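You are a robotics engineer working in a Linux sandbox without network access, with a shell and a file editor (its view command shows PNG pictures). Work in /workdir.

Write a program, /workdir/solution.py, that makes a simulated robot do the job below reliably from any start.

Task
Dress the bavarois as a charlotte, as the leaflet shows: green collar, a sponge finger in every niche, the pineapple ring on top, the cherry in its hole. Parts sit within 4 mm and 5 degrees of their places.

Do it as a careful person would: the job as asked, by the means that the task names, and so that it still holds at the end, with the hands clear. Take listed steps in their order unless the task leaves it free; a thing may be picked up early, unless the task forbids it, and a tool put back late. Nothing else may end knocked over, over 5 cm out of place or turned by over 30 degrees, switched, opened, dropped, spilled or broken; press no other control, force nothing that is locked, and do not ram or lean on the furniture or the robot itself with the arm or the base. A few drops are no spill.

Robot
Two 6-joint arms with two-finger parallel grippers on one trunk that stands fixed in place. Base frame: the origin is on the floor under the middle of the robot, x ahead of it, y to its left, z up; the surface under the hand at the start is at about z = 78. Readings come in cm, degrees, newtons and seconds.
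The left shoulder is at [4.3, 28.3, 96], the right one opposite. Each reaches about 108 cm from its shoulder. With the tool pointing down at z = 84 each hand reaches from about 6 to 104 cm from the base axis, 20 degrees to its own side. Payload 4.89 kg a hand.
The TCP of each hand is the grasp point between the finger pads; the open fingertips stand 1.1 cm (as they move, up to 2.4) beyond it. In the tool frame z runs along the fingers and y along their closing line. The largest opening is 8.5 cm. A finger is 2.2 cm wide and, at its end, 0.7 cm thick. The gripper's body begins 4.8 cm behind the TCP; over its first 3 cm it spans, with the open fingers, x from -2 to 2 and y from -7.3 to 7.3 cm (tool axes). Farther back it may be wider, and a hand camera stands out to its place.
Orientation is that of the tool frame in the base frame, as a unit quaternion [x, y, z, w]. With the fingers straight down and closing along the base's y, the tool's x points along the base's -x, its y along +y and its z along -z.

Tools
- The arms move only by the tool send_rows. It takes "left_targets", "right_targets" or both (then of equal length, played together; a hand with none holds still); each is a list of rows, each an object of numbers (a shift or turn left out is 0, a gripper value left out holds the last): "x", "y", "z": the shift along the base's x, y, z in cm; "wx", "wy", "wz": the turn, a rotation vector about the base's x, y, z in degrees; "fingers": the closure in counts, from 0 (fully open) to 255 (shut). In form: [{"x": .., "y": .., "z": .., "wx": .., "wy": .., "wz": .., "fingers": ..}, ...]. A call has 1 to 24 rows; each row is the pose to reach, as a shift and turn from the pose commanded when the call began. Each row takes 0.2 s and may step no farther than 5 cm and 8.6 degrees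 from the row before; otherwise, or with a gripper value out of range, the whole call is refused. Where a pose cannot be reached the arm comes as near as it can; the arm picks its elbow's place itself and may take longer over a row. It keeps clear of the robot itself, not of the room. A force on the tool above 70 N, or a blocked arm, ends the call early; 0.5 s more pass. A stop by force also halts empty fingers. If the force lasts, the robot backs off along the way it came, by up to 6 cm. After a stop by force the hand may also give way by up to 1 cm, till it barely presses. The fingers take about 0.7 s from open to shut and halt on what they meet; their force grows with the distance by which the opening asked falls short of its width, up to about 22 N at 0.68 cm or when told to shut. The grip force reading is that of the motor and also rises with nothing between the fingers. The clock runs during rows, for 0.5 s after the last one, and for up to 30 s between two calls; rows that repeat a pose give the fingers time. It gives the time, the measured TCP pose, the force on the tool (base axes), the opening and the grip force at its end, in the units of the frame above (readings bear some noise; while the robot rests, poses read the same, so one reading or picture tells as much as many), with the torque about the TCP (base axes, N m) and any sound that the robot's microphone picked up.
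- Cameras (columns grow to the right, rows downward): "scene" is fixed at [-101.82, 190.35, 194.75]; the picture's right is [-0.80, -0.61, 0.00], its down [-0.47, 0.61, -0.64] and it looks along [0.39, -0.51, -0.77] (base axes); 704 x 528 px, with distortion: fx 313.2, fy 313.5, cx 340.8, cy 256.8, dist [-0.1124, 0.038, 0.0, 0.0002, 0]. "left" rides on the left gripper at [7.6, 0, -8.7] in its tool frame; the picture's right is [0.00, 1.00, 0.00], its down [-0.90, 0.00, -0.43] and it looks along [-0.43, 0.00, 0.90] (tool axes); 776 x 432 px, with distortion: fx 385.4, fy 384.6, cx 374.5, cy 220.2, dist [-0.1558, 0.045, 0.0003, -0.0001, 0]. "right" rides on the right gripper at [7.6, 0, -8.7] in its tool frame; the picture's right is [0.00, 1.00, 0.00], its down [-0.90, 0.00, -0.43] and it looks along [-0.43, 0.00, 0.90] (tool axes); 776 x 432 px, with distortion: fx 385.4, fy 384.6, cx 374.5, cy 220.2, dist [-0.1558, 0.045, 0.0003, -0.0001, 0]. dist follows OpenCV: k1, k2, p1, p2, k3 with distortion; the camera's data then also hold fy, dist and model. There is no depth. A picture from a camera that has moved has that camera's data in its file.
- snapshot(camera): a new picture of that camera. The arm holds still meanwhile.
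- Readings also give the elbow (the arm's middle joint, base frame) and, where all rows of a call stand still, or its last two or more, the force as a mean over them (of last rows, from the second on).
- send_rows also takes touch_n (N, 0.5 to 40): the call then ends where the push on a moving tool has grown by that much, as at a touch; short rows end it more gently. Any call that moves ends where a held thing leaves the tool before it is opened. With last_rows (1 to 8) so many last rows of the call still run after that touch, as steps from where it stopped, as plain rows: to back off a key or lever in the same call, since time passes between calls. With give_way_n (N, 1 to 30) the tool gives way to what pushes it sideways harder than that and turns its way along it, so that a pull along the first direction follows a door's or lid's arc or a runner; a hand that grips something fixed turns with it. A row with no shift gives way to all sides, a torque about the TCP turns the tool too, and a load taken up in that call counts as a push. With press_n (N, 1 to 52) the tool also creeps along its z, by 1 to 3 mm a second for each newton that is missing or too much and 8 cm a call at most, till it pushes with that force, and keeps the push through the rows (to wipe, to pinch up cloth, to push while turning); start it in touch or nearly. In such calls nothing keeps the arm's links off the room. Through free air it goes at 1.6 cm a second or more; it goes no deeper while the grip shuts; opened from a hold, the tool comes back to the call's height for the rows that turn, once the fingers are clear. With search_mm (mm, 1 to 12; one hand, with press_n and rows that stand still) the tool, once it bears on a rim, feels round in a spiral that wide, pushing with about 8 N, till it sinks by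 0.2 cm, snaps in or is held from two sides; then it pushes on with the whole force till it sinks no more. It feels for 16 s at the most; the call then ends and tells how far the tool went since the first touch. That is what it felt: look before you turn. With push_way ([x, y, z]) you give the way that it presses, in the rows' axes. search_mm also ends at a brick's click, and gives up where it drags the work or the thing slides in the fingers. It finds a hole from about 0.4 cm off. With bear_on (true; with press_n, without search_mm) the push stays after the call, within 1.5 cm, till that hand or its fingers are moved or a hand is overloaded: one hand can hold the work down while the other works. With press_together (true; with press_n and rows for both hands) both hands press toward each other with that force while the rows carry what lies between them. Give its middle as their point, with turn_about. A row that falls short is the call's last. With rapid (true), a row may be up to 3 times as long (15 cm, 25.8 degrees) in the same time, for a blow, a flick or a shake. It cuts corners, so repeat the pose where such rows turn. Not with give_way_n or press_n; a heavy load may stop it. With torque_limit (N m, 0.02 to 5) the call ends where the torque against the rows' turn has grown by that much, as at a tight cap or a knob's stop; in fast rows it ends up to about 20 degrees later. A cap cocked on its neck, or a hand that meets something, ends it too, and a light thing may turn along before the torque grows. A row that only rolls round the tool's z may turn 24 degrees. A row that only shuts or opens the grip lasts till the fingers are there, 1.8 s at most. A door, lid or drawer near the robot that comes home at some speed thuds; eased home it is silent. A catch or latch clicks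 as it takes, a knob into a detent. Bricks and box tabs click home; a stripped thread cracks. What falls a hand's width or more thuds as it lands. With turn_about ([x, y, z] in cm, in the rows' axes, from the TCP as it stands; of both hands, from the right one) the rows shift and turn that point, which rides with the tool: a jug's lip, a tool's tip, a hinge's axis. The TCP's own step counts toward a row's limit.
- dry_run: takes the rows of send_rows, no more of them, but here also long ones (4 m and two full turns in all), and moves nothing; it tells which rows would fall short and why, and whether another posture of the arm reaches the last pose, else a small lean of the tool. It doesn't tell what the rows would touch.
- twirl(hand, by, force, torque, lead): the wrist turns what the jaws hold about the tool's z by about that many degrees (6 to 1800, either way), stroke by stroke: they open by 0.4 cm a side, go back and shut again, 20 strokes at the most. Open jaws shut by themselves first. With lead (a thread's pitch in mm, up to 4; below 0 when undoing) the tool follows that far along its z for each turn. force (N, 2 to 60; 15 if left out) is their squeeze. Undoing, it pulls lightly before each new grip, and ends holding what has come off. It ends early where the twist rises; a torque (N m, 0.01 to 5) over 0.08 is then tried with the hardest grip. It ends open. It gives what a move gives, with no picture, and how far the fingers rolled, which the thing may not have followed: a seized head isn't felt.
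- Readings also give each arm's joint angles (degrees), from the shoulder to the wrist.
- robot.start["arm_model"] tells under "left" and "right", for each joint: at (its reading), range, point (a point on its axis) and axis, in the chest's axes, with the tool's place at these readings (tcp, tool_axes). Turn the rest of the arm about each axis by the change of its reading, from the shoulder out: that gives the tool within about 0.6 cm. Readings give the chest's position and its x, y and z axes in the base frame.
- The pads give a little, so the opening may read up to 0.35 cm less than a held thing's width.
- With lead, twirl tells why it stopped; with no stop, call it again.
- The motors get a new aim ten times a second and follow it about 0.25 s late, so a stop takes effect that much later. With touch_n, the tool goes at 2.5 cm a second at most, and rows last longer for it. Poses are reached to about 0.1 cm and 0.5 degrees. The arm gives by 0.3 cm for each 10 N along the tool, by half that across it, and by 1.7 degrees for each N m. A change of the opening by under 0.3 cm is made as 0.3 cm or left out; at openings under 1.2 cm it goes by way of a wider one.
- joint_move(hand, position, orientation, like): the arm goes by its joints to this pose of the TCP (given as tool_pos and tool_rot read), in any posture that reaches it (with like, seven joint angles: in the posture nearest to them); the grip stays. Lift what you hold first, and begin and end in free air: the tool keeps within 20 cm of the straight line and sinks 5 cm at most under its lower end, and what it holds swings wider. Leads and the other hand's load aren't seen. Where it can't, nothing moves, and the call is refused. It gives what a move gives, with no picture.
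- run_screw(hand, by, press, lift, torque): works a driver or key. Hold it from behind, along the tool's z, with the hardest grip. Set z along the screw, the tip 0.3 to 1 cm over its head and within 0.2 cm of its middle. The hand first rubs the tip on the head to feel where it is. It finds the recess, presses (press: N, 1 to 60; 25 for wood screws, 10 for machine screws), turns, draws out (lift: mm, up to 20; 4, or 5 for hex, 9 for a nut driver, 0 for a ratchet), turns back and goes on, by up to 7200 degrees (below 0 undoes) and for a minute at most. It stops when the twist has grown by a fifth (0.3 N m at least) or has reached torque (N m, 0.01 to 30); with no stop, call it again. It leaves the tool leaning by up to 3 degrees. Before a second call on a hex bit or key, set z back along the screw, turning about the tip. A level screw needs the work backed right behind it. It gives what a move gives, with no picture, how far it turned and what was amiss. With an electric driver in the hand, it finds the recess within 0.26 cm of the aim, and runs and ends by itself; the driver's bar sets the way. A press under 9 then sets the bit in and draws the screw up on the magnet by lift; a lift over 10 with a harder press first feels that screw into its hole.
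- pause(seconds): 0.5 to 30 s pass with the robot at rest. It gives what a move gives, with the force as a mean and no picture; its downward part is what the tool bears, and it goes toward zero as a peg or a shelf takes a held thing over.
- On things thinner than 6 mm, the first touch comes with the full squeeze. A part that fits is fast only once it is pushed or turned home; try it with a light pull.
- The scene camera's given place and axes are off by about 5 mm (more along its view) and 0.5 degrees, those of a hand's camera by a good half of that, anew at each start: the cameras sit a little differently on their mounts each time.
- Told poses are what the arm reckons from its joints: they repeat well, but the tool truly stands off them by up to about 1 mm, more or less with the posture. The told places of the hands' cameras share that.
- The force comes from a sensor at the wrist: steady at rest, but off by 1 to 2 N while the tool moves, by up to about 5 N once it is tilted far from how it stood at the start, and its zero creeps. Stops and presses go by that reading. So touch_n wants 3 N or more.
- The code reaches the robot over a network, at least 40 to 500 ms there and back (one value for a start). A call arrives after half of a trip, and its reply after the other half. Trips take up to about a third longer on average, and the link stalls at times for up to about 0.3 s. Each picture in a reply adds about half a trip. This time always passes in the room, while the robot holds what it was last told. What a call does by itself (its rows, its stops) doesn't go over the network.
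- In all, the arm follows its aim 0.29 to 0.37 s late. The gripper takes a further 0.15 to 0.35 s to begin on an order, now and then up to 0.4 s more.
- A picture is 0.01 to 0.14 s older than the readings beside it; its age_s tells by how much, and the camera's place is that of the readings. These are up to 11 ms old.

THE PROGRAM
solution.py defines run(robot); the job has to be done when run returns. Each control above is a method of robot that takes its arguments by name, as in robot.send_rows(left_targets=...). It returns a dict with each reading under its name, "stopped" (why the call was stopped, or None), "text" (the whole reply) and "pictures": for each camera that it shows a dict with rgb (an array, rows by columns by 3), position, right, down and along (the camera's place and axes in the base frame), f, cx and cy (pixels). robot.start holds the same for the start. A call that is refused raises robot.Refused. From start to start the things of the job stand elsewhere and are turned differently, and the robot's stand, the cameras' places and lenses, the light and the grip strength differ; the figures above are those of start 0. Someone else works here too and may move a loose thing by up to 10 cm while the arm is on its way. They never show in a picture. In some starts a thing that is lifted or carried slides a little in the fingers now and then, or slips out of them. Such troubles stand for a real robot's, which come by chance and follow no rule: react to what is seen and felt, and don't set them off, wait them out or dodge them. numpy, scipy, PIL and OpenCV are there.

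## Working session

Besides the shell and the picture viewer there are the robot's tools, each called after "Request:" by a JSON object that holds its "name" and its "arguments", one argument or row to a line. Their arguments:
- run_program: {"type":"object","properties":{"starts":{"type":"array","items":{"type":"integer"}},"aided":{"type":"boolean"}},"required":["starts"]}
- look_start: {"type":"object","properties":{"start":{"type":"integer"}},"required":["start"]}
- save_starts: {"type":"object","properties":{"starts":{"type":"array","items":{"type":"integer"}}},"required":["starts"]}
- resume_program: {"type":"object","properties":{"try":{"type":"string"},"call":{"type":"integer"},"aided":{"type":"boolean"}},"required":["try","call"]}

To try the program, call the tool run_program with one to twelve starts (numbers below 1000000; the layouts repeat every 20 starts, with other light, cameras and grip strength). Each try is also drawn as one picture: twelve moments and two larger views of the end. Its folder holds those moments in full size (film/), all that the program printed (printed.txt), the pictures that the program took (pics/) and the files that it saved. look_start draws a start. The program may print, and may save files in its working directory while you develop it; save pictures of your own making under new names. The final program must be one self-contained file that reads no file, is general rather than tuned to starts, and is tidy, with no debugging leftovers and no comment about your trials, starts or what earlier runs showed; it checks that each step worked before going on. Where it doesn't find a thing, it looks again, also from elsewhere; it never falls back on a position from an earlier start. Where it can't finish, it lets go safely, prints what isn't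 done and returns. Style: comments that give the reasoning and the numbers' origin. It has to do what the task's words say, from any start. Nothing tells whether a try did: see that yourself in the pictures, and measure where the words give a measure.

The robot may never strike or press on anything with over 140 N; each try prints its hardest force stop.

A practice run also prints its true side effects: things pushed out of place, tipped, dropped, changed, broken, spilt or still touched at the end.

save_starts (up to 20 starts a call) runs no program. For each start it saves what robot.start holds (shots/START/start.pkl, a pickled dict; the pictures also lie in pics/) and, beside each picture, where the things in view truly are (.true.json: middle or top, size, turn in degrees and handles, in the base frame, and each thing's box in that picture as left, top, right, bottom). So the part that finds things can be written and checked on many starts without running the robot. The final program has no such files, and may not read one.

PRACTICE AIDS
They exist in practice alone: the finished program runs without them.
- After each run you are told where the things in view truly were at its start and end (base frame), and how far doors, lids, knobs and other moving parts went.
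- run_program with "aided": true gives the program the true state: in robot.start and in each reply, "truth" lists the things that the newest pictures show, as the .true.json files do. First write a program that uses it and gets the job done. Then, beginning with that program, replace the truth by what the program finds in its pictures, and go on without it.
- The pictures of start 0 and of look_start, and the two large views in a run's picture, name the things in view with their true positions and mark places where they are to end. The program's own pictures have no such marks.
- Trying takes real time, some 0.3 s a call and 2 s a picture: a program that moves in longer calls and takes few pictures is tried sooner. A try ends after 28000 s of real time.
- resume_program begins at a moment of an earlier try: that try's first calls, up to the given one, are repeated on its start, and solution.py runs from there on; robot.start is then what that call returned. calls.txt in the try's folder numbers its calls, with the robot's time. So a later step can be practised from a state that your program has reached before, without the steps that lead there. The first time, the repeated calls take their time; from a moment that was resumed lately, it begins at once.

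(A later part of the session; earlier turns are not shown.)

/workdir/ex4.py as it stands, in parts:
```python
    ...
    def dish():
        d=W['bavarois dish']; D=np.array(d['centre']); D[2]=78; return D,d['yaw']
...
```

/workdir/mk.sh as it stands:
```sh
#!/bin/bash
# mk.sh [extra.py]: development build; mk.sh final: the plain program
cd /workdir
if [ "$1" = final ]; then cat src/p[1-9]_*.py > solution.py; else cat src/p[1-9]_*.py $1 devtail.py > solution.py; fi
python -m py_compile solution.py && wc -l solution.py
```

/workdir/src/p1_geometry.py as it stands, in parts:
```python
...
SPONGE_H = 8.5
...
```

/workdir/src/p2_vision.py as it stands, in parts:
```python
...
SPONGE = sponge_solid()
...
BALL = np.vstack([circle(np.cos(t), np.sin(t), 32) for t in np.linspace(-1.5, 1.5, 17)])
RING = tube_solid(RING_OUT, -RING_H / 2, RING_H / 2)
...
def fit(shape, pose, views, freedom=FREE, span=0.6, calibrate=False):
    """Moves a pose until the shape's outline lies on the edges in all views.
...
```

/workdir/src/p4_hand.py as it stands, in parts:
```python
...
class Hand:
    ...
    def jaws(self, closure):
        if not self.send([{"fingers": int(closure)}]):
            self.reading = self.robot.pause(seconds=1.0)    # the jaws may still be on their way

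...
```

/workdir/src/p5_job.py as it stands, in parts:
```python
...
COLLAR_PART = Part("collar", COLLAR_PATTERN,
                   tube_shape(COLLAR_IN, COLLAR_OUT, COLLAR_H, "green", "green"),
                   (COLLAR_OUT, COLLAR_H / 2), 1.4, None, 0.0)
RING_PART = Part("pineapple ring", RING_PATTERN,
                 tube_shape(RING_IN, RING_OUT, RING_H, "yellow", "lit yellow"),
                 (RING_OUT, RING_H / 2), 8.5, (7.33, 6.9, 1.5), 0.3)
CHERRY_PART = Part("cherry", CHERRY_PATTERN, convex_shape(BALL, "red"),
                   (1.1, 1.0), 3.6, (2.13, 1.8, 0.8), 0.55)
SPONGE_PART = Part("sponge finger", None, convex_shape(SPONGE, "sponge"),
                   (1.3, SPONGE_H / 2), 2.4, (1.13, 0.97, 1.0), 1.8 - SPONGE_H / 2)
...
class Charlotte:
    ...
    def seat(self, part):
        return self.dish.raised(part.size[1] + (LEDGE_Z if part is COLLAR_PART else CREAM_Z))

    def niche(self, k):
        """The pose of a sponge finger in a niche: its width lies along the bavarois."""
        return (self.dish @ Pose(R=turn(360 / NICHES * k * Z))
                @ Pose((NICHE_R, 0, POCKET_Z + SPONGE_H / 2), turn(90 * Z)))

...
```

```bash
cd /workdir && cat src/p5_job.py
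```

```text
# ----------------------------------------------------------------------------
# The job
# ----------------------------------------------------------------------------
# size: radius and half height.  gape: the opening on the way down.  pinch: the range of
# openings in which the jaws meet it, and a force that holds it; None for a full squeeze.
# bite: how far the fingertips reach below its middle.
Part = namedtuple("Part", "name pattern shape size gape pinch bite")
COLLAR_PART = Part("collar", COLLAR_PATTERN,
                   tube_shape(COLLAR_IN, COLLAR_OUT, COLLAR_H, "green", "green"),
                   (COLLAR_OUT, COLLAR_H / 2), 1.4, None, 0.0)
RING_PART = Part("pineapple ring", RING_PATTERN,
                 tube_shape(RING_IN, RING_OUT, RING_H, "yellow", "lit yellow"),
                 (RING_OUT, RING_H / 2), 8.5, (7.33, 6.9, 1.5), 0.3)
CHERRY_PART = Part("cherry", CHERRY_PATTERN, convex_shape(BALL, "red"),
                   (1.1, 1.0), 3.6, (2.13, 1.8, 0.8), 0.55)
SPONGE_PART = Part("sponge finger", None, convex_shape(SPONGE, "sponge"),
                   (1.3, SPONGE_H / 2), 2.4, (1.13, 0.97, 1.0), 1.8 - SPONGE_H / 2)
LOOSE = (COLLAR_PART, RING_PART, CHERRY_PART)

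TALLEST = POCKET_Z + SPONGE_H      # sponge fingers, in the dish or the holder
LEAFLET_SLOPE = 0.36               # its face leans back by 9.6 cm over its 26.5 cm
LEAFLET_H = 26.5
PARKING = {"left": (38, 40, 105), "right": (38, -44, 105)}
# Poses from which the cameras cover the table between them, the fingertips above the
# leaflet.  The left hand stays near the robot, as a fridge stands at the table's left end.
SURVEY = [("left", (46, 14, 114), 8), ("right", (42, -10, 112), 0), ("right", (64, -10, 112), 0),
          ("right", (64, -45, 112), 0), ("right", (42, -45, 112), 0)]
SHIFTING = (1, 1, 0.01, 0.01, 0.01, 0.01)


def gap(first, second):
    """The level distance between two poses."""
    return float(np.linalg.norm((first.p - second.p)[:2]))


def note(*words):
    pass


class Charlotte:
    def __init__(self, robot):
        self.left, self.right = Hand(robot, "left"), Hand(robot, "right")
        self.dish = self.holder = None
        self.places = {}           # where the loose parts were last seen, by name
        self.seated = set()        # the loose parts that are in their places, by name
        self.filled = set()        # the niches with a sponge finger
        self.stock = set()         # the holder's slots with one
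        self.holder_seen_by = None

    # ---- where things are, and are to be ----

    @property
    def table(self):
        return TABLE_Z if self.dish is None else self.dish.p[2]

    def seat(self, part):
        return self.dish.raised(part.size[1] + (LEDGE_Z if part is COLLAR_PART else CREAM_Z))

    def niche(self, k):
        """The pose of a sponge finger in a niche: its width lies along the bavarois."""
        return (self.dish @ Pose(R=turn(360 / NICHES * k * Z))
                @ Pose((NICHE_R, 0, POCKET_Z + SPONGE_H / 2), turn(90 * Z)))

    def slot(self, k):
        return self.holder @ Pose((*SLOTS[k], SLOT_Z + SPONGE_H / 2))

    def dressing(self, but=None):
        """The solids that stand in the dish so far."""
        return ([self.niche(k)(SPONGE) for k in self.filled if k != but]
                + [self.seat(RING_PART)(RING)] * (RING_PART.name in self.seated))

    def clearance(self, tool, opening, part=None, behind=-np.inf):
        """How far the hand stays from all known things but the part it is after.
        The leaflet stands behind the dish, and behind any part that lies farther back."""
        points = tool(gripper_points(opening))
        posts = [(self.dish.p, PLATE_R, WALL_Z), (self.dish.p, COLLAR_OUT, TALLEST)]
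        if self.holder is not None:
            posts += [(self.holder((x, 0, 0)), 6.0, TALLEST) for x in (-7, -3.5, 0, 3.5, 7)]
        posts += [(self.places[each.name].p, each.size[0], 2 + each.size[1]) for each in LOOSE
                  if each is not part and each.name in self.places]
        height = points[:, 2] - self.table
        gaps = [np.maximum(np.linalg.norm((points - middle)[:, :2], axis=1) - radius, height - top)
                for middle, radius, top in posts]
        foot = max(self.dish.p[0] + PLATE_R, behind)
        gaps.append(np.maximum(foot + LEAFLET_SLOPE * height - points[:, 0], height - LEAFLET_H))
        return float(np.min(gaps))

    # ---- moving and looking ----

    def safe_height(self, hand):
        """The TCP's height at which the fingertips (2.5 cm lower) pass over all things with
        1 cm to spare; a sponge finger hangs 7 cm lower still."""
        return self.table + TALLEST + (3.5 if hand.source is None else 10.5)

    def park(self, hand):
        hand.travel(Pose(PARKING[hand.side], pointing_down()), self.safe_height(hand))

    def go(self, hand, goal, opening=None):
        """Takes an empty hand to a pose, with the other one out of its way."""
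        self.park(self.left if hand is self.right else self.right)
        if hand.overreach(goal) > 0.5 or not hand.travel(goal, self.safe_height(hand), opening):
            raise Setback(f"the {hand.side} hand did not get to {np.round(goal.p)}")

    def viewpoint(self, hand, target, distance, yaw, pitch):
        """The tool's pose that aims the camera at a point, drawn in to where the arm reaches."""
        eye = Pose(R=pointing_down(yaw, pitch)) @ hand.camera.on_tool
        tool = Pose(target - distance * eye.axis - eye.p, pointing_down(yaw, pitch))
        while max(hand.overreach(tool), hand.overreach(tool.raised(4))) > 0:
            tool = tool.moved(0.5 * unit((hand.shoulder - tool.p) * (1, 1, 0)))
        return tool

    def look(self, hand, target, distance, yaw=0, pitch=0, behind=-np.inf):
        """A picture of a point; from farther off where the hand would have no room."""
        tool = self.viewpoint(hand, target, distance, yaw, pitch)
        while self.clearance(tool, 8.5, behind=behind) < 1.5:
            distance += 1.5
            tool = self.viewpoint(hand, target, distance, yaw, pitch)
        self.go(hand, tool, 8.5)
        return hand.picture()

    def survey(self, attempt):
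        """Pictures of the whole table; each attempt takes them from other places."""
        shift, yaw = [((0, 0, 0), 0), ((-3, -9, 2), 25), ((2, 6, 0), -25)][attempt % 3]
        views = []
        for side, place, pitch in SURVEY:
            hand = getattr(self, side)
            self.go(hand, Pose(np.add(place, shift), pointing_down(yaw, pitch)), 8.5)
            views.append(hand.picture())
        return views

    # ---- dish and holder ----

    def best_standing(self, views, pattern, shape, yaws):
        """The match of a pattern in these views that the shape's outline bears out best."""
        matches = sorted(((score, pose, view) for view in views
                          for score, pose in spot(view, pattern, self.table)[:3]),
                         key=lambda match: -match[0])[:6]
        fits = [fit(shape(pose), pose.moved(0, yaw * Z), [view], STANDING, 1.2)
                for _, pose, view in matches for yaw in yaws]
        fits = [each for each in fits if each.support > 0.6 and each.count > 40]
        return max(fits, key=lambda each: each.support * each.count ** 0.25).pose if fits else None

    def find_dish(self, views):
        """Takes the dish's pose from these views, and keeps the niches' numbering."""
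        def shape(pose):
            return dish_shape([solid + pose.p - self.dish.p for solid in self.dressing()])

        pose = self.best_standing(views, DISH_PATTERN, shape, (0, 12, 24))
        if pose is not None:
            before = -90 if self.dish is None else self.dish.yaw
            self.dish = Pose(pose.p, turn((before + wrap(pose.yaw - before, 360 / NICHES)) * Z))
        return pose is not None

    def find_holder(self, views):
        def shape(pose):
            return holder_shape([(pose @ Pose((*xy, SLOT_Z + SPONGE_H / 2)))(SPONGE) for xy in SLOTS])

        pose = self.best_standing(views, HOLDER_PATTERN, shape, (0,))
        if pose is not None:
            self.holder = Pose(pose.p, turn((wrap(pose.yaw + 90, 180) - 90) * Z))
        return pose is not None

    def get_bearings(self):
        """Finds everything roughly."""
        for attempt in range(3):
            views = self.survey(attempt)
            if self.find_dish(views) and self.find_holder(views):
                for part in LOOSE:
                    self.places.update({part.name: pose for pose in self.leads(part, views)[:1]})
                note("bearings")
                return
        raise Setback("the dish or the holder is not to be seen")

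    def calibrate(self, hand):
        """Finds the camera's error on its mount: seen from all round, the dish has to stay put.
        The dish's pose then is the one that this arm's own readings give it."""
        target = self.dish.raised(3).p
        views = [self.look(hand, target, *way) for way in (
            (24, -90, 0), (27, -45, -15), (21, 0, 15), (27, 45, -15), (24, 90, 0), (22, 0, -5))]
        hand.camera.error = Pose()
        self.find_dish(views[-1:])
        result = fit(dish_shape(), self.dish, views, (2, 2, 0.01, 0.01, 0.01, 10), 1.0, True)
        note("calibrate", hand, result)
        if result.support < 0.7:
            raise Setback("the pictures of the dish do not agree")
        self.dish = result.pose

    def track_dish(self, views, solids=()):
        """Measures the dish again, as it slides at a light push; tells whether it was there."""
        result = fit(dish_shape(self.dressing() + list(solids)), self.dish, views,
                     (0.5, 0.5, 0.001, 0.001, 0.001, 0.7))
        note("track", views, result)
        if result.support < 0.5 or result.count < 25:
            return False
        self.dish = result.pose
        return True

    def view_dish(self, hand, yaws):
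        """Pictures of the dish from some sides, and its pose from them."""
        for attempt in range(4):
            views = [self.look(hand, self.dish.raised(5).p, 22, yaw, -5) for yaw in yaws]
            if self.track_dish(views):
                return views
            if not self.find_dish(views[-1:]):
                self.find_dish(self.survey(attempt))
        raise Setback("the dish is not to be found")

    def view_holder(self, hand):
        """Measures the holder with this hand's camera and sees which slots hold a finger."""
        for attempt in range(4):
            # The fingers are seen best against the holder: from above, and from its right.
            views = [self.look(hand, self.holder.raised(3).p, 29, yaw, -15) for yaw in (0, 60)]
            if self.find_holder(views):
                sponges = [self.slot(k)(SPONGE) for k in range(len(SLOTS))]
                result = fit(holder_shape(sponges), self.holder, views, STANDING)
                note("holder", hand, result)
                if result.support > 0.6:
                    self.holder, self.holder_seen_by = result.pose, hand
                    self.stock = {k for k in range(len(SLOTS)) if self.in_slot(k, views) is not None}
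                    return
            else:
                self.find_holder(self.survey(attempt))
        raise Setback("the holder is not to be found")

    def in_slot(self, k, views):
        """The pose of the finger that stands in a slot, or None."""
        others = [self.slot(j)(SPONGE) for j in (self.stock if len(views) == 1 else ()) if j != k]
        shape = convex_shape(SPONGE, "sponge", others, HOLDER_SIZE[2] - SLOT_Z - SPONGE_H / 2 + 0.4)
        result = fit(shape, self.slot(k), views, (0.05, 0.05, 0.02, 1, 1, 1), 0.4)
        note("slot", k, result)
        return result.pose if result.support > 0.3 else None

    # ---- loose parts ----

    def leads(self, part, views):
        """Where a part may lie by these views, the likeliest place first."""
        z = self.table + 0.5 + part.size[1]        # between bare table and the 1 cm board
        return [pose for _, pose in distinct([match for view in views
                                              for match in spot(view, part.pattern, z)])]

    def measure(self, part, guess):
        """The pose of a part that lies within 12 cm of a guess, or None."""
        distance = 15 + 1.2 * part.size[0]
        for _ in range(3):                         # it may be moved between the pictures
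            first = self.look(self.right, guess.p, 27, 0, -10)
            near = [pose for pose in self.leads(part, [first]) if gap(pose, guess) < 12]
            if not near:
                return None
            guess = fit(part.shape, near[0], [first], FREE, 1.0).pose
            views = [self.look(self.right, guess.p, distance, yaw) for yaw in (-40, 40)]
            result = fit(part.shape, guess, views, FREE, 1.0)
            note("measure", part, result)
            if result.support > 0.5:
                # What seems to lie higher is a picture on the leaflet.
                return result.pose if result.pose.p[2] < self.table + 3.2 else None
        return None

    def locate(self, part):
        """Measures a part where it was last seen, else wherever the table shows it."""
        guesses = [self.places[part.name]] if part.name in self.places else []
        for attempt in range(4):
            for guess in guesses:
                self.places[part.name] = guess
                pose = self.measure(part, guess)
                if pose is not None:
                    self.places[part.name] = pose
                    return pose
                del self.places[part.name]
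            if attempt < 3:
                guesses = self.leads(part, self.survey(attempt))[:3]
        raise Setback(f"the {part.name} is not to be found")

    # ---- taking and setting down ----

    def grasp(self, part, pose, yaw):
        """The tool's pose for taking a part: along its axis, the collar by its wall."""
        axes = swing(Z, Z if part is CHERRY_PART else pose.axis) @ pointing_down(yaw)
        aside = (COLLAR_IN + COLLAR_OUT) / 2 if part is COLLAR_PART else 0
        width = part.pinch[0] if part.pinch else 0.3
        return Pose(pose.p, axes) @ Pose((0, -aside, part.bite - fingertip(width)))

    def roomiest(self, part, pose, yaws):
        """Of the grasps at these yaws, the first with 1.5 cm of room, else the roomiest."""
        def room(tool):
            return min(1.5, self.clearance(tool, part.gape, part, pose.p[0] + part.size[0]))
        return max((self.grasp(part, pose, yaw) for yaw in yaws), key=room)

    def take(self, hand, part, pose, tool, check):
        """Takes a part that was seen at a pose, and gives that pose in the tool frame.
        check(view) tells whether it is still there; it is asked before the jaws go down
        round the part, and again before they close."""
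        self.go(hand, backed(tool, 4.5), part.gape)
        if not check(hand.picture()):
            raise Setback(f"the {part.name} is no longer where it was")
        if not hand.move(tool, 0.4, touch=4):
            raise Setback(f"the jaws met something on their way to the {part.name}")
        if part is not SPONGE_PART and not check(hand.picture()):
            raise Setback(f"the {part.name} is not between the jaws")
        if part.pinch is None:
            hand.jaws(255)
        if not (hand.pinch(*part.pinch) if part.pinch else hand.opening > 0.1):
            raise Setback(f"the jaws did not get hold of the {part.name}")
        hand.source = tool
        note("took", hand, part)
        return tool.inverse() @ pose

    def take_loose(self, part, pose, yaws):
        def check(view):
            result = fit(part.shape, pose, [view], SHIFTING)
            note("check", part, result, gap(result.pose, pose))
            return result.support > 0.4 and gap(result.pose, pose) < 0.3
        return self.take(self.right, part, pose, self.roomiest(part, pose, yaws), check)

    def in_hand(self, hand, part, held, view):
        """Measures how a part now sits in the jaws, in which it may have slid or sagged."""
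        freedom = {COLLAR_PART: (0.3, 0.3, 0.3, 4, 4, 4), RING_PART: (0.2, 0.2, 0.2, 3, 3, 3),
                   CHERRY_PART: (0.1, 0.1, 0.2, 0.01, 0.01, 0.01),
                   SPONGE_PART: (0.05, 0.05, 0.15, 1, 1, 0.1)}[part]
        result = fit(part.shape, view.tool @ held, [view], freedom, 0.6)
        note("in hand", hand, part, result, held, view.tool.inverse() @ result.pose)
        if result.support < 0.35:
            raise Setback(f"the {part.name} is not in the jaws")
        return view.tool.inverse() @ result.pose

    def carry(self, hand, part, held, goal):
        """Carries a part to a pose of the tool.  A light grip may be taken for a loss,
        so a stop on the way is followed by a look."""
        for _ in range(3):
            if hand.travel(goal, self.safe_height(hand)):
                return
            self.in_hand(hand, part, held, hand.picture())
        raise Setback(f"the {part.name} could not be carried to its place")

    def bring(self, hand, part, held, seat, yaw, hover):
        """Brings a part over its seat, a function of the dish's present pose, and
        gives the tool's pose that has it there, upright."""
        def tool():
            axes = pointing_down(yaw())
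            if part is not CHERRY_PART:
                axes = swing(axes @ held.axis, Z) @ axes
            return Pose(seat().p - axes @ held.p, axes)

        for attempt in range(3):
            self.carry(hand, part, held, tool().raised(hover))
            view = hand.picture()
            held = self.in_hand(hand, part, held, view)
            solid = {RING_PART: RING, CHERRY_PART: BALL, SPONGE_PART: SPONGE}.get(part)
            before = self.dish
            if self.track_dish([view], [] if solid is None else [(view.tool @ held)(solid)]):
                if gap(before, self.dish) < 0.5:
                    return tool()
            else:
                self.find_dish([view])
        raise Setback("the dish is not where it was")

    def lower(self, hand, tool, approach):
        """Lowers what the hand holds, the last stretch slowly and by touch."""
        if not hand.move(tool.raised(approach), 1.0, touch=4):
            raise Setback("something is in the way above the seat")
        hand.move(tool, 0.2, touch=3)
        note("lowered", hand, hand.pose.p - tool.p)
        if hand.pose.p[2] > tool.p[2] + 0.7:
            raise Setback("the part does not go down to its seat")

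    def release(self, hand, opening, rise=6.0):
        hand.jaws(counts(opening))
        hand.source = None
        hand.move(hand.aim.raised(rise), 1.5)

    def let_go(self, hand):
        """Frees a hand after a setback: what it still holds goes back to where it came from."""
        hand.reading = hand.robot.pause(seconds=1.0)
        if hand.source is not None and hand.squeeze > 0.4 and hand.opening > 0.1:
            if hand.travel(hand.source.raised(3), self.safe_height(hand)):
                hand.move(hand.source, 0.2, touch=3)
        if hand.source is not None:
            hand.jaws(counts(min(max(hand.opening + 0.7, 1.3), 8.5)))
            hand.source = None
        hand.move(Pose((*hand.aim.p[:2], max(hand.aim.p[2], self.safe_height(hand))), hand.aim.R), 1.5)

    # ---- the steps ----

    def misfit(self, part, shape, freedom):
        """Looks at a part on the dish; gives its pose and how far that is from its seat."""
        views = self.view_dish(self.right, (-45, 45))
        result = fit(shape, self.seat(part), views, freedom, 0.8)
        error = np.linalg.norm(result.pose.p - self.seat(part).p)
        note("misfit", part, result, error)
        return (result.pose, error) if result.support > 0.4 else (None, np.inf)

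    def set_collar(self):
        part, hand = COLLAR_PART, self.right
        # The inner jaw has room only in front of one of the bavarois' flats.
        def yaw():
            return wrap(self.dish.yaw + 90, 360 / NICHES)
        pose = self.locate(part)
        held = self.take_loose(part, pose, [yaw() + 36 * k for k in (0, -1, 1, -2, 2)])
        tool = self.bring(hand, part, held, lambda: self.seat(part), yaw, 7)
        self.lower(hand, tool, 1.5)
        self.release(hand, 1.25)
        shape = tube_shape(COLLAR_IN, COLLAR_OUT, COLLAR_H, "green", "green", True, [self.dish(CREAM)])
        pose, error = self.misfit(part, shape, (1, 1, 0.5, 3, 3, 3))
        if error > 0.3 or pose.tilt > 2:
            raise Setback("the collar is not on its ledge")
        self.seated.add(part.name)
        del self.places[part.name]

    def set_ring(self):
        part, hand = RING_PART, self.right
        pose = self.locate(part)
        held = self.take_loose(part, pose, (0, -20, 20, -45, 45, -70, 70, 90))
        tool = self.bring(hand, part, held, lambda: self.seat(part), lambda: 0, 4)
        self.lower(hand, tool, 1.2)
        self.release(hand, 8.3)
        self.seated.add(part.name)
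        pose, error = self.misfit(part, part.shape, SHIFTING)
        if error > 0.25:
            self.seated.remove(part.name)
            raise Setback("the ring is not in the middle")
        del self.places[part.name]

    def set_sponge(self, k):
        part = SPONGE_PART
        def yaw():
            return wrap(self.niche(k).yaw - start, 180) + start
        start = wrap(self.niche(k).yaw, 180)
        hover = self.grasp(part, self.niche(k), yaw()).raised(10)
        hand = self.left if self.left.overreach(hover) < 0 else self.right
        if self.holder_seen_by is not hand:
            self.view_holder(hand)
        if not self.stock:
            raise Setback("the holder is empty")
        # The right hand reaches only the nearer slots, so the left begins with the others.
        slot = (min if hand is self.right else max)(
            self.stock, key=lambda j: self.right.overreach(self.slot(j)))
        pose = self.slot(slot)
        tool = self.grasp(part, pose, pose.yaw if start < 0 else pose.yaw + 180)

        def check(view):
            sponges = [self.slot(j)(SPONGE) for j in self.stock]
            result = fit(holder_shape(sponges), self.holder, [view], (0.2, 0.2, 0.01, 0.01, 0.01, 0.5))
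            note("holder check", result, gap(result.pose, self.holder))
            return (result.support > 0.5 and gap(result.pose, self.holder) < 0.2
                    and self.in_slot(slot, [view]) is not None)

        self.holder_seen_by = None
        held = self.take(hand, part, pose, tool, check)
        self.stock.remove(slot)
        if not hand.move(tool.raised(3), 1.0):
            self.in_hand(hand, part, held, hand.picture())
        tool = self.bring(hand, part, held, lambda: self.niche(k), yaw, 9.8)
        self.lower(hand, tool, 2.6)
        self.release(hand, 1.7, 9.0)
        self.filled.add(k)
        view = hand.picture()
        self.track_dish([view])
        if self.in_niche(k, [view]) is None:
            self.filled.remove(k)
            raise Setback("the sponge finger does not stand in its niche")
        self.holder_seen_by = hand

    def in_niche(self, k, views):
        shape = convex_shape(SPONGE, "sponge", self.dressing(k), 0)
        result = fit(shape, self.niche(k), views, (0.1, 0.1, 0.1, 2, 2, 1), 0.5)
        note("niche", k, result, self.niche(k).inverse() @ result.pose)
        return result.pose if result.support > 0.25 else None

    def set_cherry(self):
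        part, hand = CHERRY_PART, self.right
        pose = self.locate(part)
        note("cherry", pose)
        held = self.take_loose(part, pose, (0, -20, 20, -45, 45, -70, 70, 90))
        tool = self.bring(hand, part, held, lambda: self.seat(part), lambda: 0, 6)
        floor = self.seat(RING_PART).p[2] + RING_H / 2 + fingertip(2.1) + 0.1
        self.lower(hand, Pose((*tool.p[:2], floor), tool.R), 1.5)
        self.release(hand, 2.6)
        pose, error = self.misfit(part, convex_shape(BALL, "red", above=0.3), (0.3, 0.3, 0.3, 0.01, 0.01, 0.01))
        if error > 0.35:
            raise Setback("the cherry is not in its hole")
        self.seated.add(part.name)
        del self.places[part.name]

    def attempt(self, name, step, *arguments, tries=5):
        """Does a step, again after a setback; tells whether it got done."""
        for _ in range(tries):
            try:
                step(*arguments)
                return True
            except Setback as setback:
                print(f"{name}: {setback}")
                note("setback", name, setback)
                for hand in (self.left, self.right):
                    self.let_go(hand)
        print(f"Not done: {name}.")
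        return False

    def dress(self):
        if not (self.attempt("finding the kit", self.get_bearings, tries=1)
                and all(self.attempt(f"calibrating the {hand.side} camera", self.calibrate, hand)
                        for hand in (self.left, self.right))):
            return
        self.attempt("collar", self.set_collar)
        self.attempt("pineapple ring", self.set_ring)
        for k in range(NICHES):
            self.attempt(f"sponge finger {k + 1}", self.set_sponge, k, tries=3)
        self.attempt("cherry", self.set_cherry)
        for hand in (self.left, self.right):
            self.park(hand)


def run(robot):
    Charlotte(robot).dress()
```

```bash
cd /workdir && cat devtail.py hook1.py off.py
```

```text
# ================= development harness =================
import pickle as _pk, time as _time, traceback as _tb
np.set_printoptions(precision=2, suppress=True, linewidth=250)
_LOG = open('log.txt', 'w'); _S = dict(n=0, truth=[], t=0, all={}, job=None, moved={})
def _log(*a): print(f"{_S['t']:6.1f}", *a, file=_LOG, flush=True)
_NAMES = {'collar': 'green collar', 'pineapple ring': 'pineapple ring', 'cherry': 'cocktail cherry', 'sponge finger': 'sponge finger'}
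def _true(name, near):
    c = [t for t in _S['truth'] if t['name'] == name]
    if not c: return ''
    t = min(c, key=lambda t: np.linalg.norm(np.array(t['centre']) - near)); d = near - np.array(t['centre'])
    if name in ('bavarois dish', 'biscuit holder'): d = d[:2]
    return f" [err {d} yaw {t['yaw']} tilt {t['tilt']}]"
def _fmt(w):
    if isinstance(w, Fit): return f"fit({w.pose.p} yaw {w.pose.yaw:.1f} tilt {w.pose.tilt:.1f} sup {w.support:.2f} n {w.count})"
    if isinstance(w, Pose): return f"P({w.p} ax {w.axis})"
    if isinstance(w, Hand): return f"{w.side}(w {w.opening} f {w.squeeze})"
    if isinstance(w, Part): return w.name
    if isinstance(w, list) and w and isinstance(w[0], View): return f"{len(w)}v"
    if isinstance(w, float): return f"{w:.2f}"
    return str(w)
def note(*words):
    f = [w for w in words if isinstance(w, Fit)]; p = [w for w in words if isinstance(w, Part)]; extra = ''
    name = _NAMES[p[0].name] if p else {'calibrate': 'bavarois dish', 'track': 'bavarois dish', 'holder': 'biscuit holder', 'holder check': 'biscuit holder', 'slot': 'sponge finger', 'niche': 'sponge finger'}.get(words[0])
    if f and name: extra = _true(name, f[0].pose.p)
    if words[0] == 'calibrate': extra += f" mount {words[1].camera.error.p} {turn_of(words[1].camera.error.R)}"
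    if words[0] == 'bearings':
        j = _S['job']; extra = f"dish {_fmt(j.dish)} {j.dish.yaw:.0f} holder {_fmt(j.holder)} {j.holder.yaw:.0f} " + ' '.join(f"{k} {v.p}" for k, v in j.places.items())
    _log(f"#{_S['n']}", *map(_fmt, words), extra)
    if words[0] == 'cherry' and 'HOOK' in globals(): HOOK(_S['job'], *words[1:])
class _Spy:
    def __init__(s, r): s.r = r; s.start = r.start; s.Refused = r.Refused; s.last = r.start
    def __getattr__(s, k):
        def call(**kw):
            out = getattr(s.r, k)(**kw); _S['t'] = out.get('time_s', _S['t']); _S['truth'] = out.get('truth') or []
            for t in _S['truth']:
                if t['name'] in ('bavarois dish', 'biscuit holder', 'green collar', 'pineapple ring', 'cocktail cherry'):
                    o = _S['all'].get(t['name']); _S['all'][t['name']] = t; j = _S['job']
                    if o and j.left.source is None and j.right.source is None and np.linalg.norm(np.subtract(o['centre'], t['centre'])) > 0.6: _log('   MOVED', t['name'], o['centre'], t['centre'], t['tilt'])
            if k == 'snapshot':
                _S['n'] += 1; h = kw['camera']; hand = getattr(_S['job'], h); j = _S['job']
                p = dict(out['pictures'][h]); p['rgb'] = cv2.imencode('.png', p['rgb'], [cv2.IMWRITE_PNG_COMPRESSION, 1])[1]
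                _pk.dump(dict(hand=h, picture=p, truth=_S['truth'], opening=hand.opening, error=(hand.camera.error.p, hand.camera.error.R), on_tool=(hand.camera.on_tool.p, hand.camera.on_tool.R), woods=hand.camera.woods,
                              dish=None if j.dish is None else (j.dish.p, j.dish.R), holder=None if j.holder is None else (j.holder.p, j.holder.R), filled=j.filled, stock=j.stock, seated=j.seated), open(f"v{_S['n']:03}.pkl", 'wb'))
            else:
                for h in ('left', 'right'):
                    rows = kw.get(h + '_targets')
                    if rows and (out['stopped'] or 'heard' in out or (len(rows) == 1 and out[h + '_finger_force'] > 0.3)):
                        _log('   call', h, len(rows), rows[-1].get('fingers'), out[h + '_tool_pos'], 'w', out[h + '_width'], 'f', out[h + '_finger_force'], 'F', out[h + '_force'], (out['stopped'] or '')[:75], out.get('heard', ''))
            return out
        return call
def run(robot):
    t0 = _time.process_time(); job = _S['job'] = Charlotte(_Spy(robot))
    try: MAIN(job) if 'MAIN' in globals() else job.dress()
    except Exception: _tb.print_exc(file=_LOG); _LOG.flush(); raise
    _log('END cpu', round(_time.process_time() - t0), 'pics', _S['n'])

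def HOOK(job, pose):
    for d,yaw,pitch in ((14,0,-20),(14,-100,15),(14,-50,15),(14,0,15),(14,50,15),(14,100,15)):
        job.places.pop('cherry',None)
        job.look(job.right,pose.p,d,yaw,pitch,pose.p[0]+1.1); _log('cherryview',_S['n'])
    job.places['cherry']=pose
import pickle,glob,os,sys,time
exec(''.join(open(f).read() for f in sorted(glob.glob('/workdir/src/p[123]_*.py'))))
np.set_printoptions(precision=2,suppress=True,linewidth=200)
def cams(start):
    st=pickle.load(open(f'/workdir/shots/{start%20}/start.pkl','rb'))
    return {h:Camera(st['pictures'][h],Pose(st[h+'_tool_pos'],Rotation.from_quat(st[h+'_tool_rot']).as_matrix())) for h in('left','right')}
def lv(run,name,C):
    r=pickle.load(open(f'/workdir/runs/{run}/snap_{name}.pkl','rb')); h,p=list(r['pictures'].items())[0]
    v=View(p,C[h],r['state'][h+'_width']); v.rgb=p['rgb']; v.truth=r.get('truth'); v.hand=h; return v
def tp(v,name,near=None,foot=False):
    c=[t for t in v.truth if t['name']==name]
    if not c: return None
    if near is not None: c.sort(key=lambda t:np.linalg.norm(np.array(t['centre'])-near))
    t=c[0]; p=np.array(t['centre'],float)
    if foot: p[2]=78
    P=Pose(p,turn(t['yaw']*Z)); P.t=t['tilt']; return P
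def draw(v,shape,pose,r=170,sc=2.5,at=None,extra=()):
    u0=v.project(pose.p if at is None else at); M=np.array([[sc,0,-sc*(u0[0]-r)],[0,sc,-sc*(u0[1]-r)]])
    im=(255*(v.rgb[:,:,::-1]/255.)**0.75).astype(np.uint8).copy()
    cs,_=cv2.findContours(v.blind,cv2.RETR_LIST,cv2.CHAIN_APPROX_NONE); cv2.drawContours(im,cs,-1,(255,0,255),1)
    im=cv2.warpAffine(im,M,(int(2*r*sc),int(2*r*sc)),flags=cv2.INTER_CUBIC)
    for shape,pose in [(shape,pose),*extra]:
        t=trace(v,shape,pose,0.25)
        for u,o,f in zip(v.project(t.points),t.offsets,t.found):
            cv2.circle(im,tuple(np.round((u-u0+r)*sc).astype(int)),1,(255,0,0) if f and abs(o)<2*GRAIN else (0,0,255),-1)
    return im
def sheet(ims,cols,f='a.png'):
    ims=list(ims)
    while len(ims)%cols: ims.append(ims[0]*0)
    cv2.imwrite('/workdir/'+f,np.vstack([np.hstack(ims[i:i+cols]) for i in range(0,len(ims),cols)]))
```

```bash
cd /workdir && python - <<'E'
import re
s=open('src/p5_job.py').read()
s=s.replace('''        return ([self.niche(k)(SPONGE) for k in self.filled if k != but]
                + [self.seat(RING_PART)(RING)] * (RING_PART.name in self.seated))''','''        ring = [self.seat(RING_PART)(RING)] if RING_PART.name in self.seated else []
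        return ring + [self.niche(k)(SPONGE) for k in self.filled if k != but]''')
s=s.replace('''# bite: how far the fingertips reach below its middle.
Part = namedtuple("Part", "name pattern shape size gape pinch bite")''','''# bite: how far the fingertips reach below its middle.  play: how far it may shift and
# turn in the jaws.  solid: what it hides of the dish.
Part = namedtuple("Part", "name pattern shape size gape pinch bite play solid")''')
s=s.replace("1.4, None, 0.0)","1.4, None, 0.0, (0.3, 0.3, 0.3, 4, 4, 4), None)")
s=s.replace("(7.33, 6.9, 1.5), 0.3)","(7.33, 6.9, 1.5), 0.3, (0.2, 0.2, 0.2, 3, 3, 3), RING)")
s=s.replace("(2.13, 1.8, 0.8), 0.55)","(2.13, 1.8, 0.8), 0.55, (0.1, 0.1, 0.2, 0.01, 0.01, 0.01), BALL)")
s=s.replace("1.8 - SPONGE_H / 2)","1.8 - SPONGE_H / 2,\n                   (0.05, 0.05, 0.15, 1, 1, 0.1), SPONGE)")
a=s.index("        freedom = {COLLAR_PART"); b=s.index("        result = fit(part.shape, view.tool @ held")
s=s[:a]+s[b:]
s=s.replace("[view], freedom, 0.6)","[view], part.play, 0.6)")
s=s.replace("            solid = {RING_PART: RING, CHERRY_PART: BALL, SPONGE_PART: SPONGE}.get(part)\n","")
s=s.replace("[] if solid is None else [(view.tool @ held)(solid)]","[] if part.solid is None else [(view.tool @ held)(part.solid)]")
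open('src/p5_job.py','w').write(s)
E
./mk.sh hook1.py
```

```text
1226 solution.py
```

Request:
{"name": "run_program", "arguments": {
  "starts": [22],
  "aided": true
}}

```text
start 22: the program ran to its end; ended at 3510 s after 1800 calls; force stops 0; side effects: none; picture: runs/010_start22/film.png
truly, at the start (base frame, cm): bavarois dish middle [71.0, -1.9, 81.4], turned -85.0 degrees; sponge finger middle [66.7, 31.7, 83.0], turned -90.0 degrees; sponge finger middle [66.7, 27.1, 83.0], turned -90.0 degrees; sponge finger middle [66.7, 22.5, 83.0], turned -90.0 degrees; sponge finger middle [66.7, 17.9, 83.0], turned -90.0 degrees; sponge finger middle [66.7, 13.3, 83.0], turned -90.0 degrees; sponge finger middle [72.3, 31.7, 83.0], turned -90.0 degrees; sponge finger middle [72.3, 27.1, 83.0], turned -90.0 degrees; sponge finger middle [72.3, 22.5, 83.0], turned -90.0 degrees; sponge finger middle [72.3, 17.9, 83.0], turned -90.0 degrees; sponge finger middle [72.3, 13.3, 83.0], turned -90.0 degrees; green collar middle [66.4, -40.1, 80.1], turned -37.0 degrees; pineapple ring middle [79.6, -20.8, 79.2], turned 164.0 degrees; cocktail cherry middle [57.4, -20.5, 79.0], turned 6.0 degrees; biscuit holder middle [69.5, 22.5, 79.5], turned -90.0 degrees; garnish board middle [68.9, -28.9, 78.5], turned -91.0 degrees
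truly, at the end (base frame, cm): bavarois dish middle [71.0, -1.6, 81.4], turned -84.0 degrees; sponge finger middle [70.5, 31.7, 81.6], turned -90.0 degrees; sponge finger middle [66.7, 27.1, 83.0], turned -90.0 degrees; sponge finger middle [66.7, 22.5, 83.0], turned -90.0 degrees; sponge finger middle [66.7, 17.9, 83.0], turned -90.0 degrees; sponge finger middle [66.7, 13.3, 83.0], turned -90.0 degrees; sponge finger middle [76.4, 0.7, 83.1], turned -66.0 degrees; sponge finger middle [73.9, 3.3, 83.1], turned -30.0 degrees; sponge finger middle [68.1, -6.7, 83.1], turned -30.0 degrees; sponge finger middle [72.3, 17.9, 83.0], turned -90.0 degrees; sponge finger middle [72.3, 13.3, 83.0], turned -90.0 degrees; green collar middle [71.0, -1.5, 81.9], turned -33.0 degrees; pineapple ring middle [71.1, -1.6, 85.5], turned 165.0 degrees; cocktail cherry middle [71.1, -1.6, 85.9], turned 8.0 degrees; garnish board middle [68.9, -28.9, 78.5], turned -91.0 degrees; biscuit holder middle [69.5, 22.5, 79.5], turned -90.0 degrees
truly, parts that move: kitchen scale tare button slides from 0 (shut) to 2 (open) mm: -0 at the start, -0 to -0 on the way, -0 at the end; blender speed dial turns from 0 (shut) to 135 (open) degrees: 0 at the start, 0 to 0 on the way, 0 at the end; pulse button slides from 0 (shut) to 3 (open) mm: -0 at the start, -0 to -0 on the way, -0 at the end
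collar: the collar is not on its ledge
collar: the collar is not to be found
collar: the collar is not to be found
collar: the collar is not to be found
collar: the collar is not to be found
Not done: collar.
sponge finger 1: the part does not go down to its seat
sponge finger 1: the part does not go down to its seat
sponge finger 1: the part does not go down to its seat
Not done: sponge finger 1.
sponge finger 2: the part does not go down to its seat
sponge finger 2: the part does not go down to its seat
sponge finger 2: the part does not go down to its seat
Not done: sponge finger 2.
sponge finger 3: the part does not go down to its seat
sponge finger 3: the part does not go down to its seat
sponge finger 3: the part does not go down to its seat
Not done: sponge finger 3.
sponge finger 6: the part does not go down to its seat
sponge finger 6: the part does not go down to its seat
sponge finger 6: the part does not go down to its seat
Not done: sponge finger 6.
sponge finger 7: the part does not go down to its seat
sponge finger 7: the part does not go down to its seat
sponge finger 7: the part does not go down to its seat
Not done: sponge finger 7.
sponge finger 8: the part does not go down to its seat
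sponge finger 8: the part does not go down to its seat
sponge finger 8: the part does not go down to its seat
Not done: sponge finger 8.
sponge finger 9: the part does not go down to its seat
sponge finger 9: the part does not go down to its seat
sponge finger 9: the part does not go down to its seat
Not done: sponge finger 9.
cherry: the cherry is not in its hole
cherry: the cherry is not to be found
cherry: the cherry is not to be found
cherry: the cherry is not to be found
cherry: the cherry is not to be found
Not done: cherry.
```

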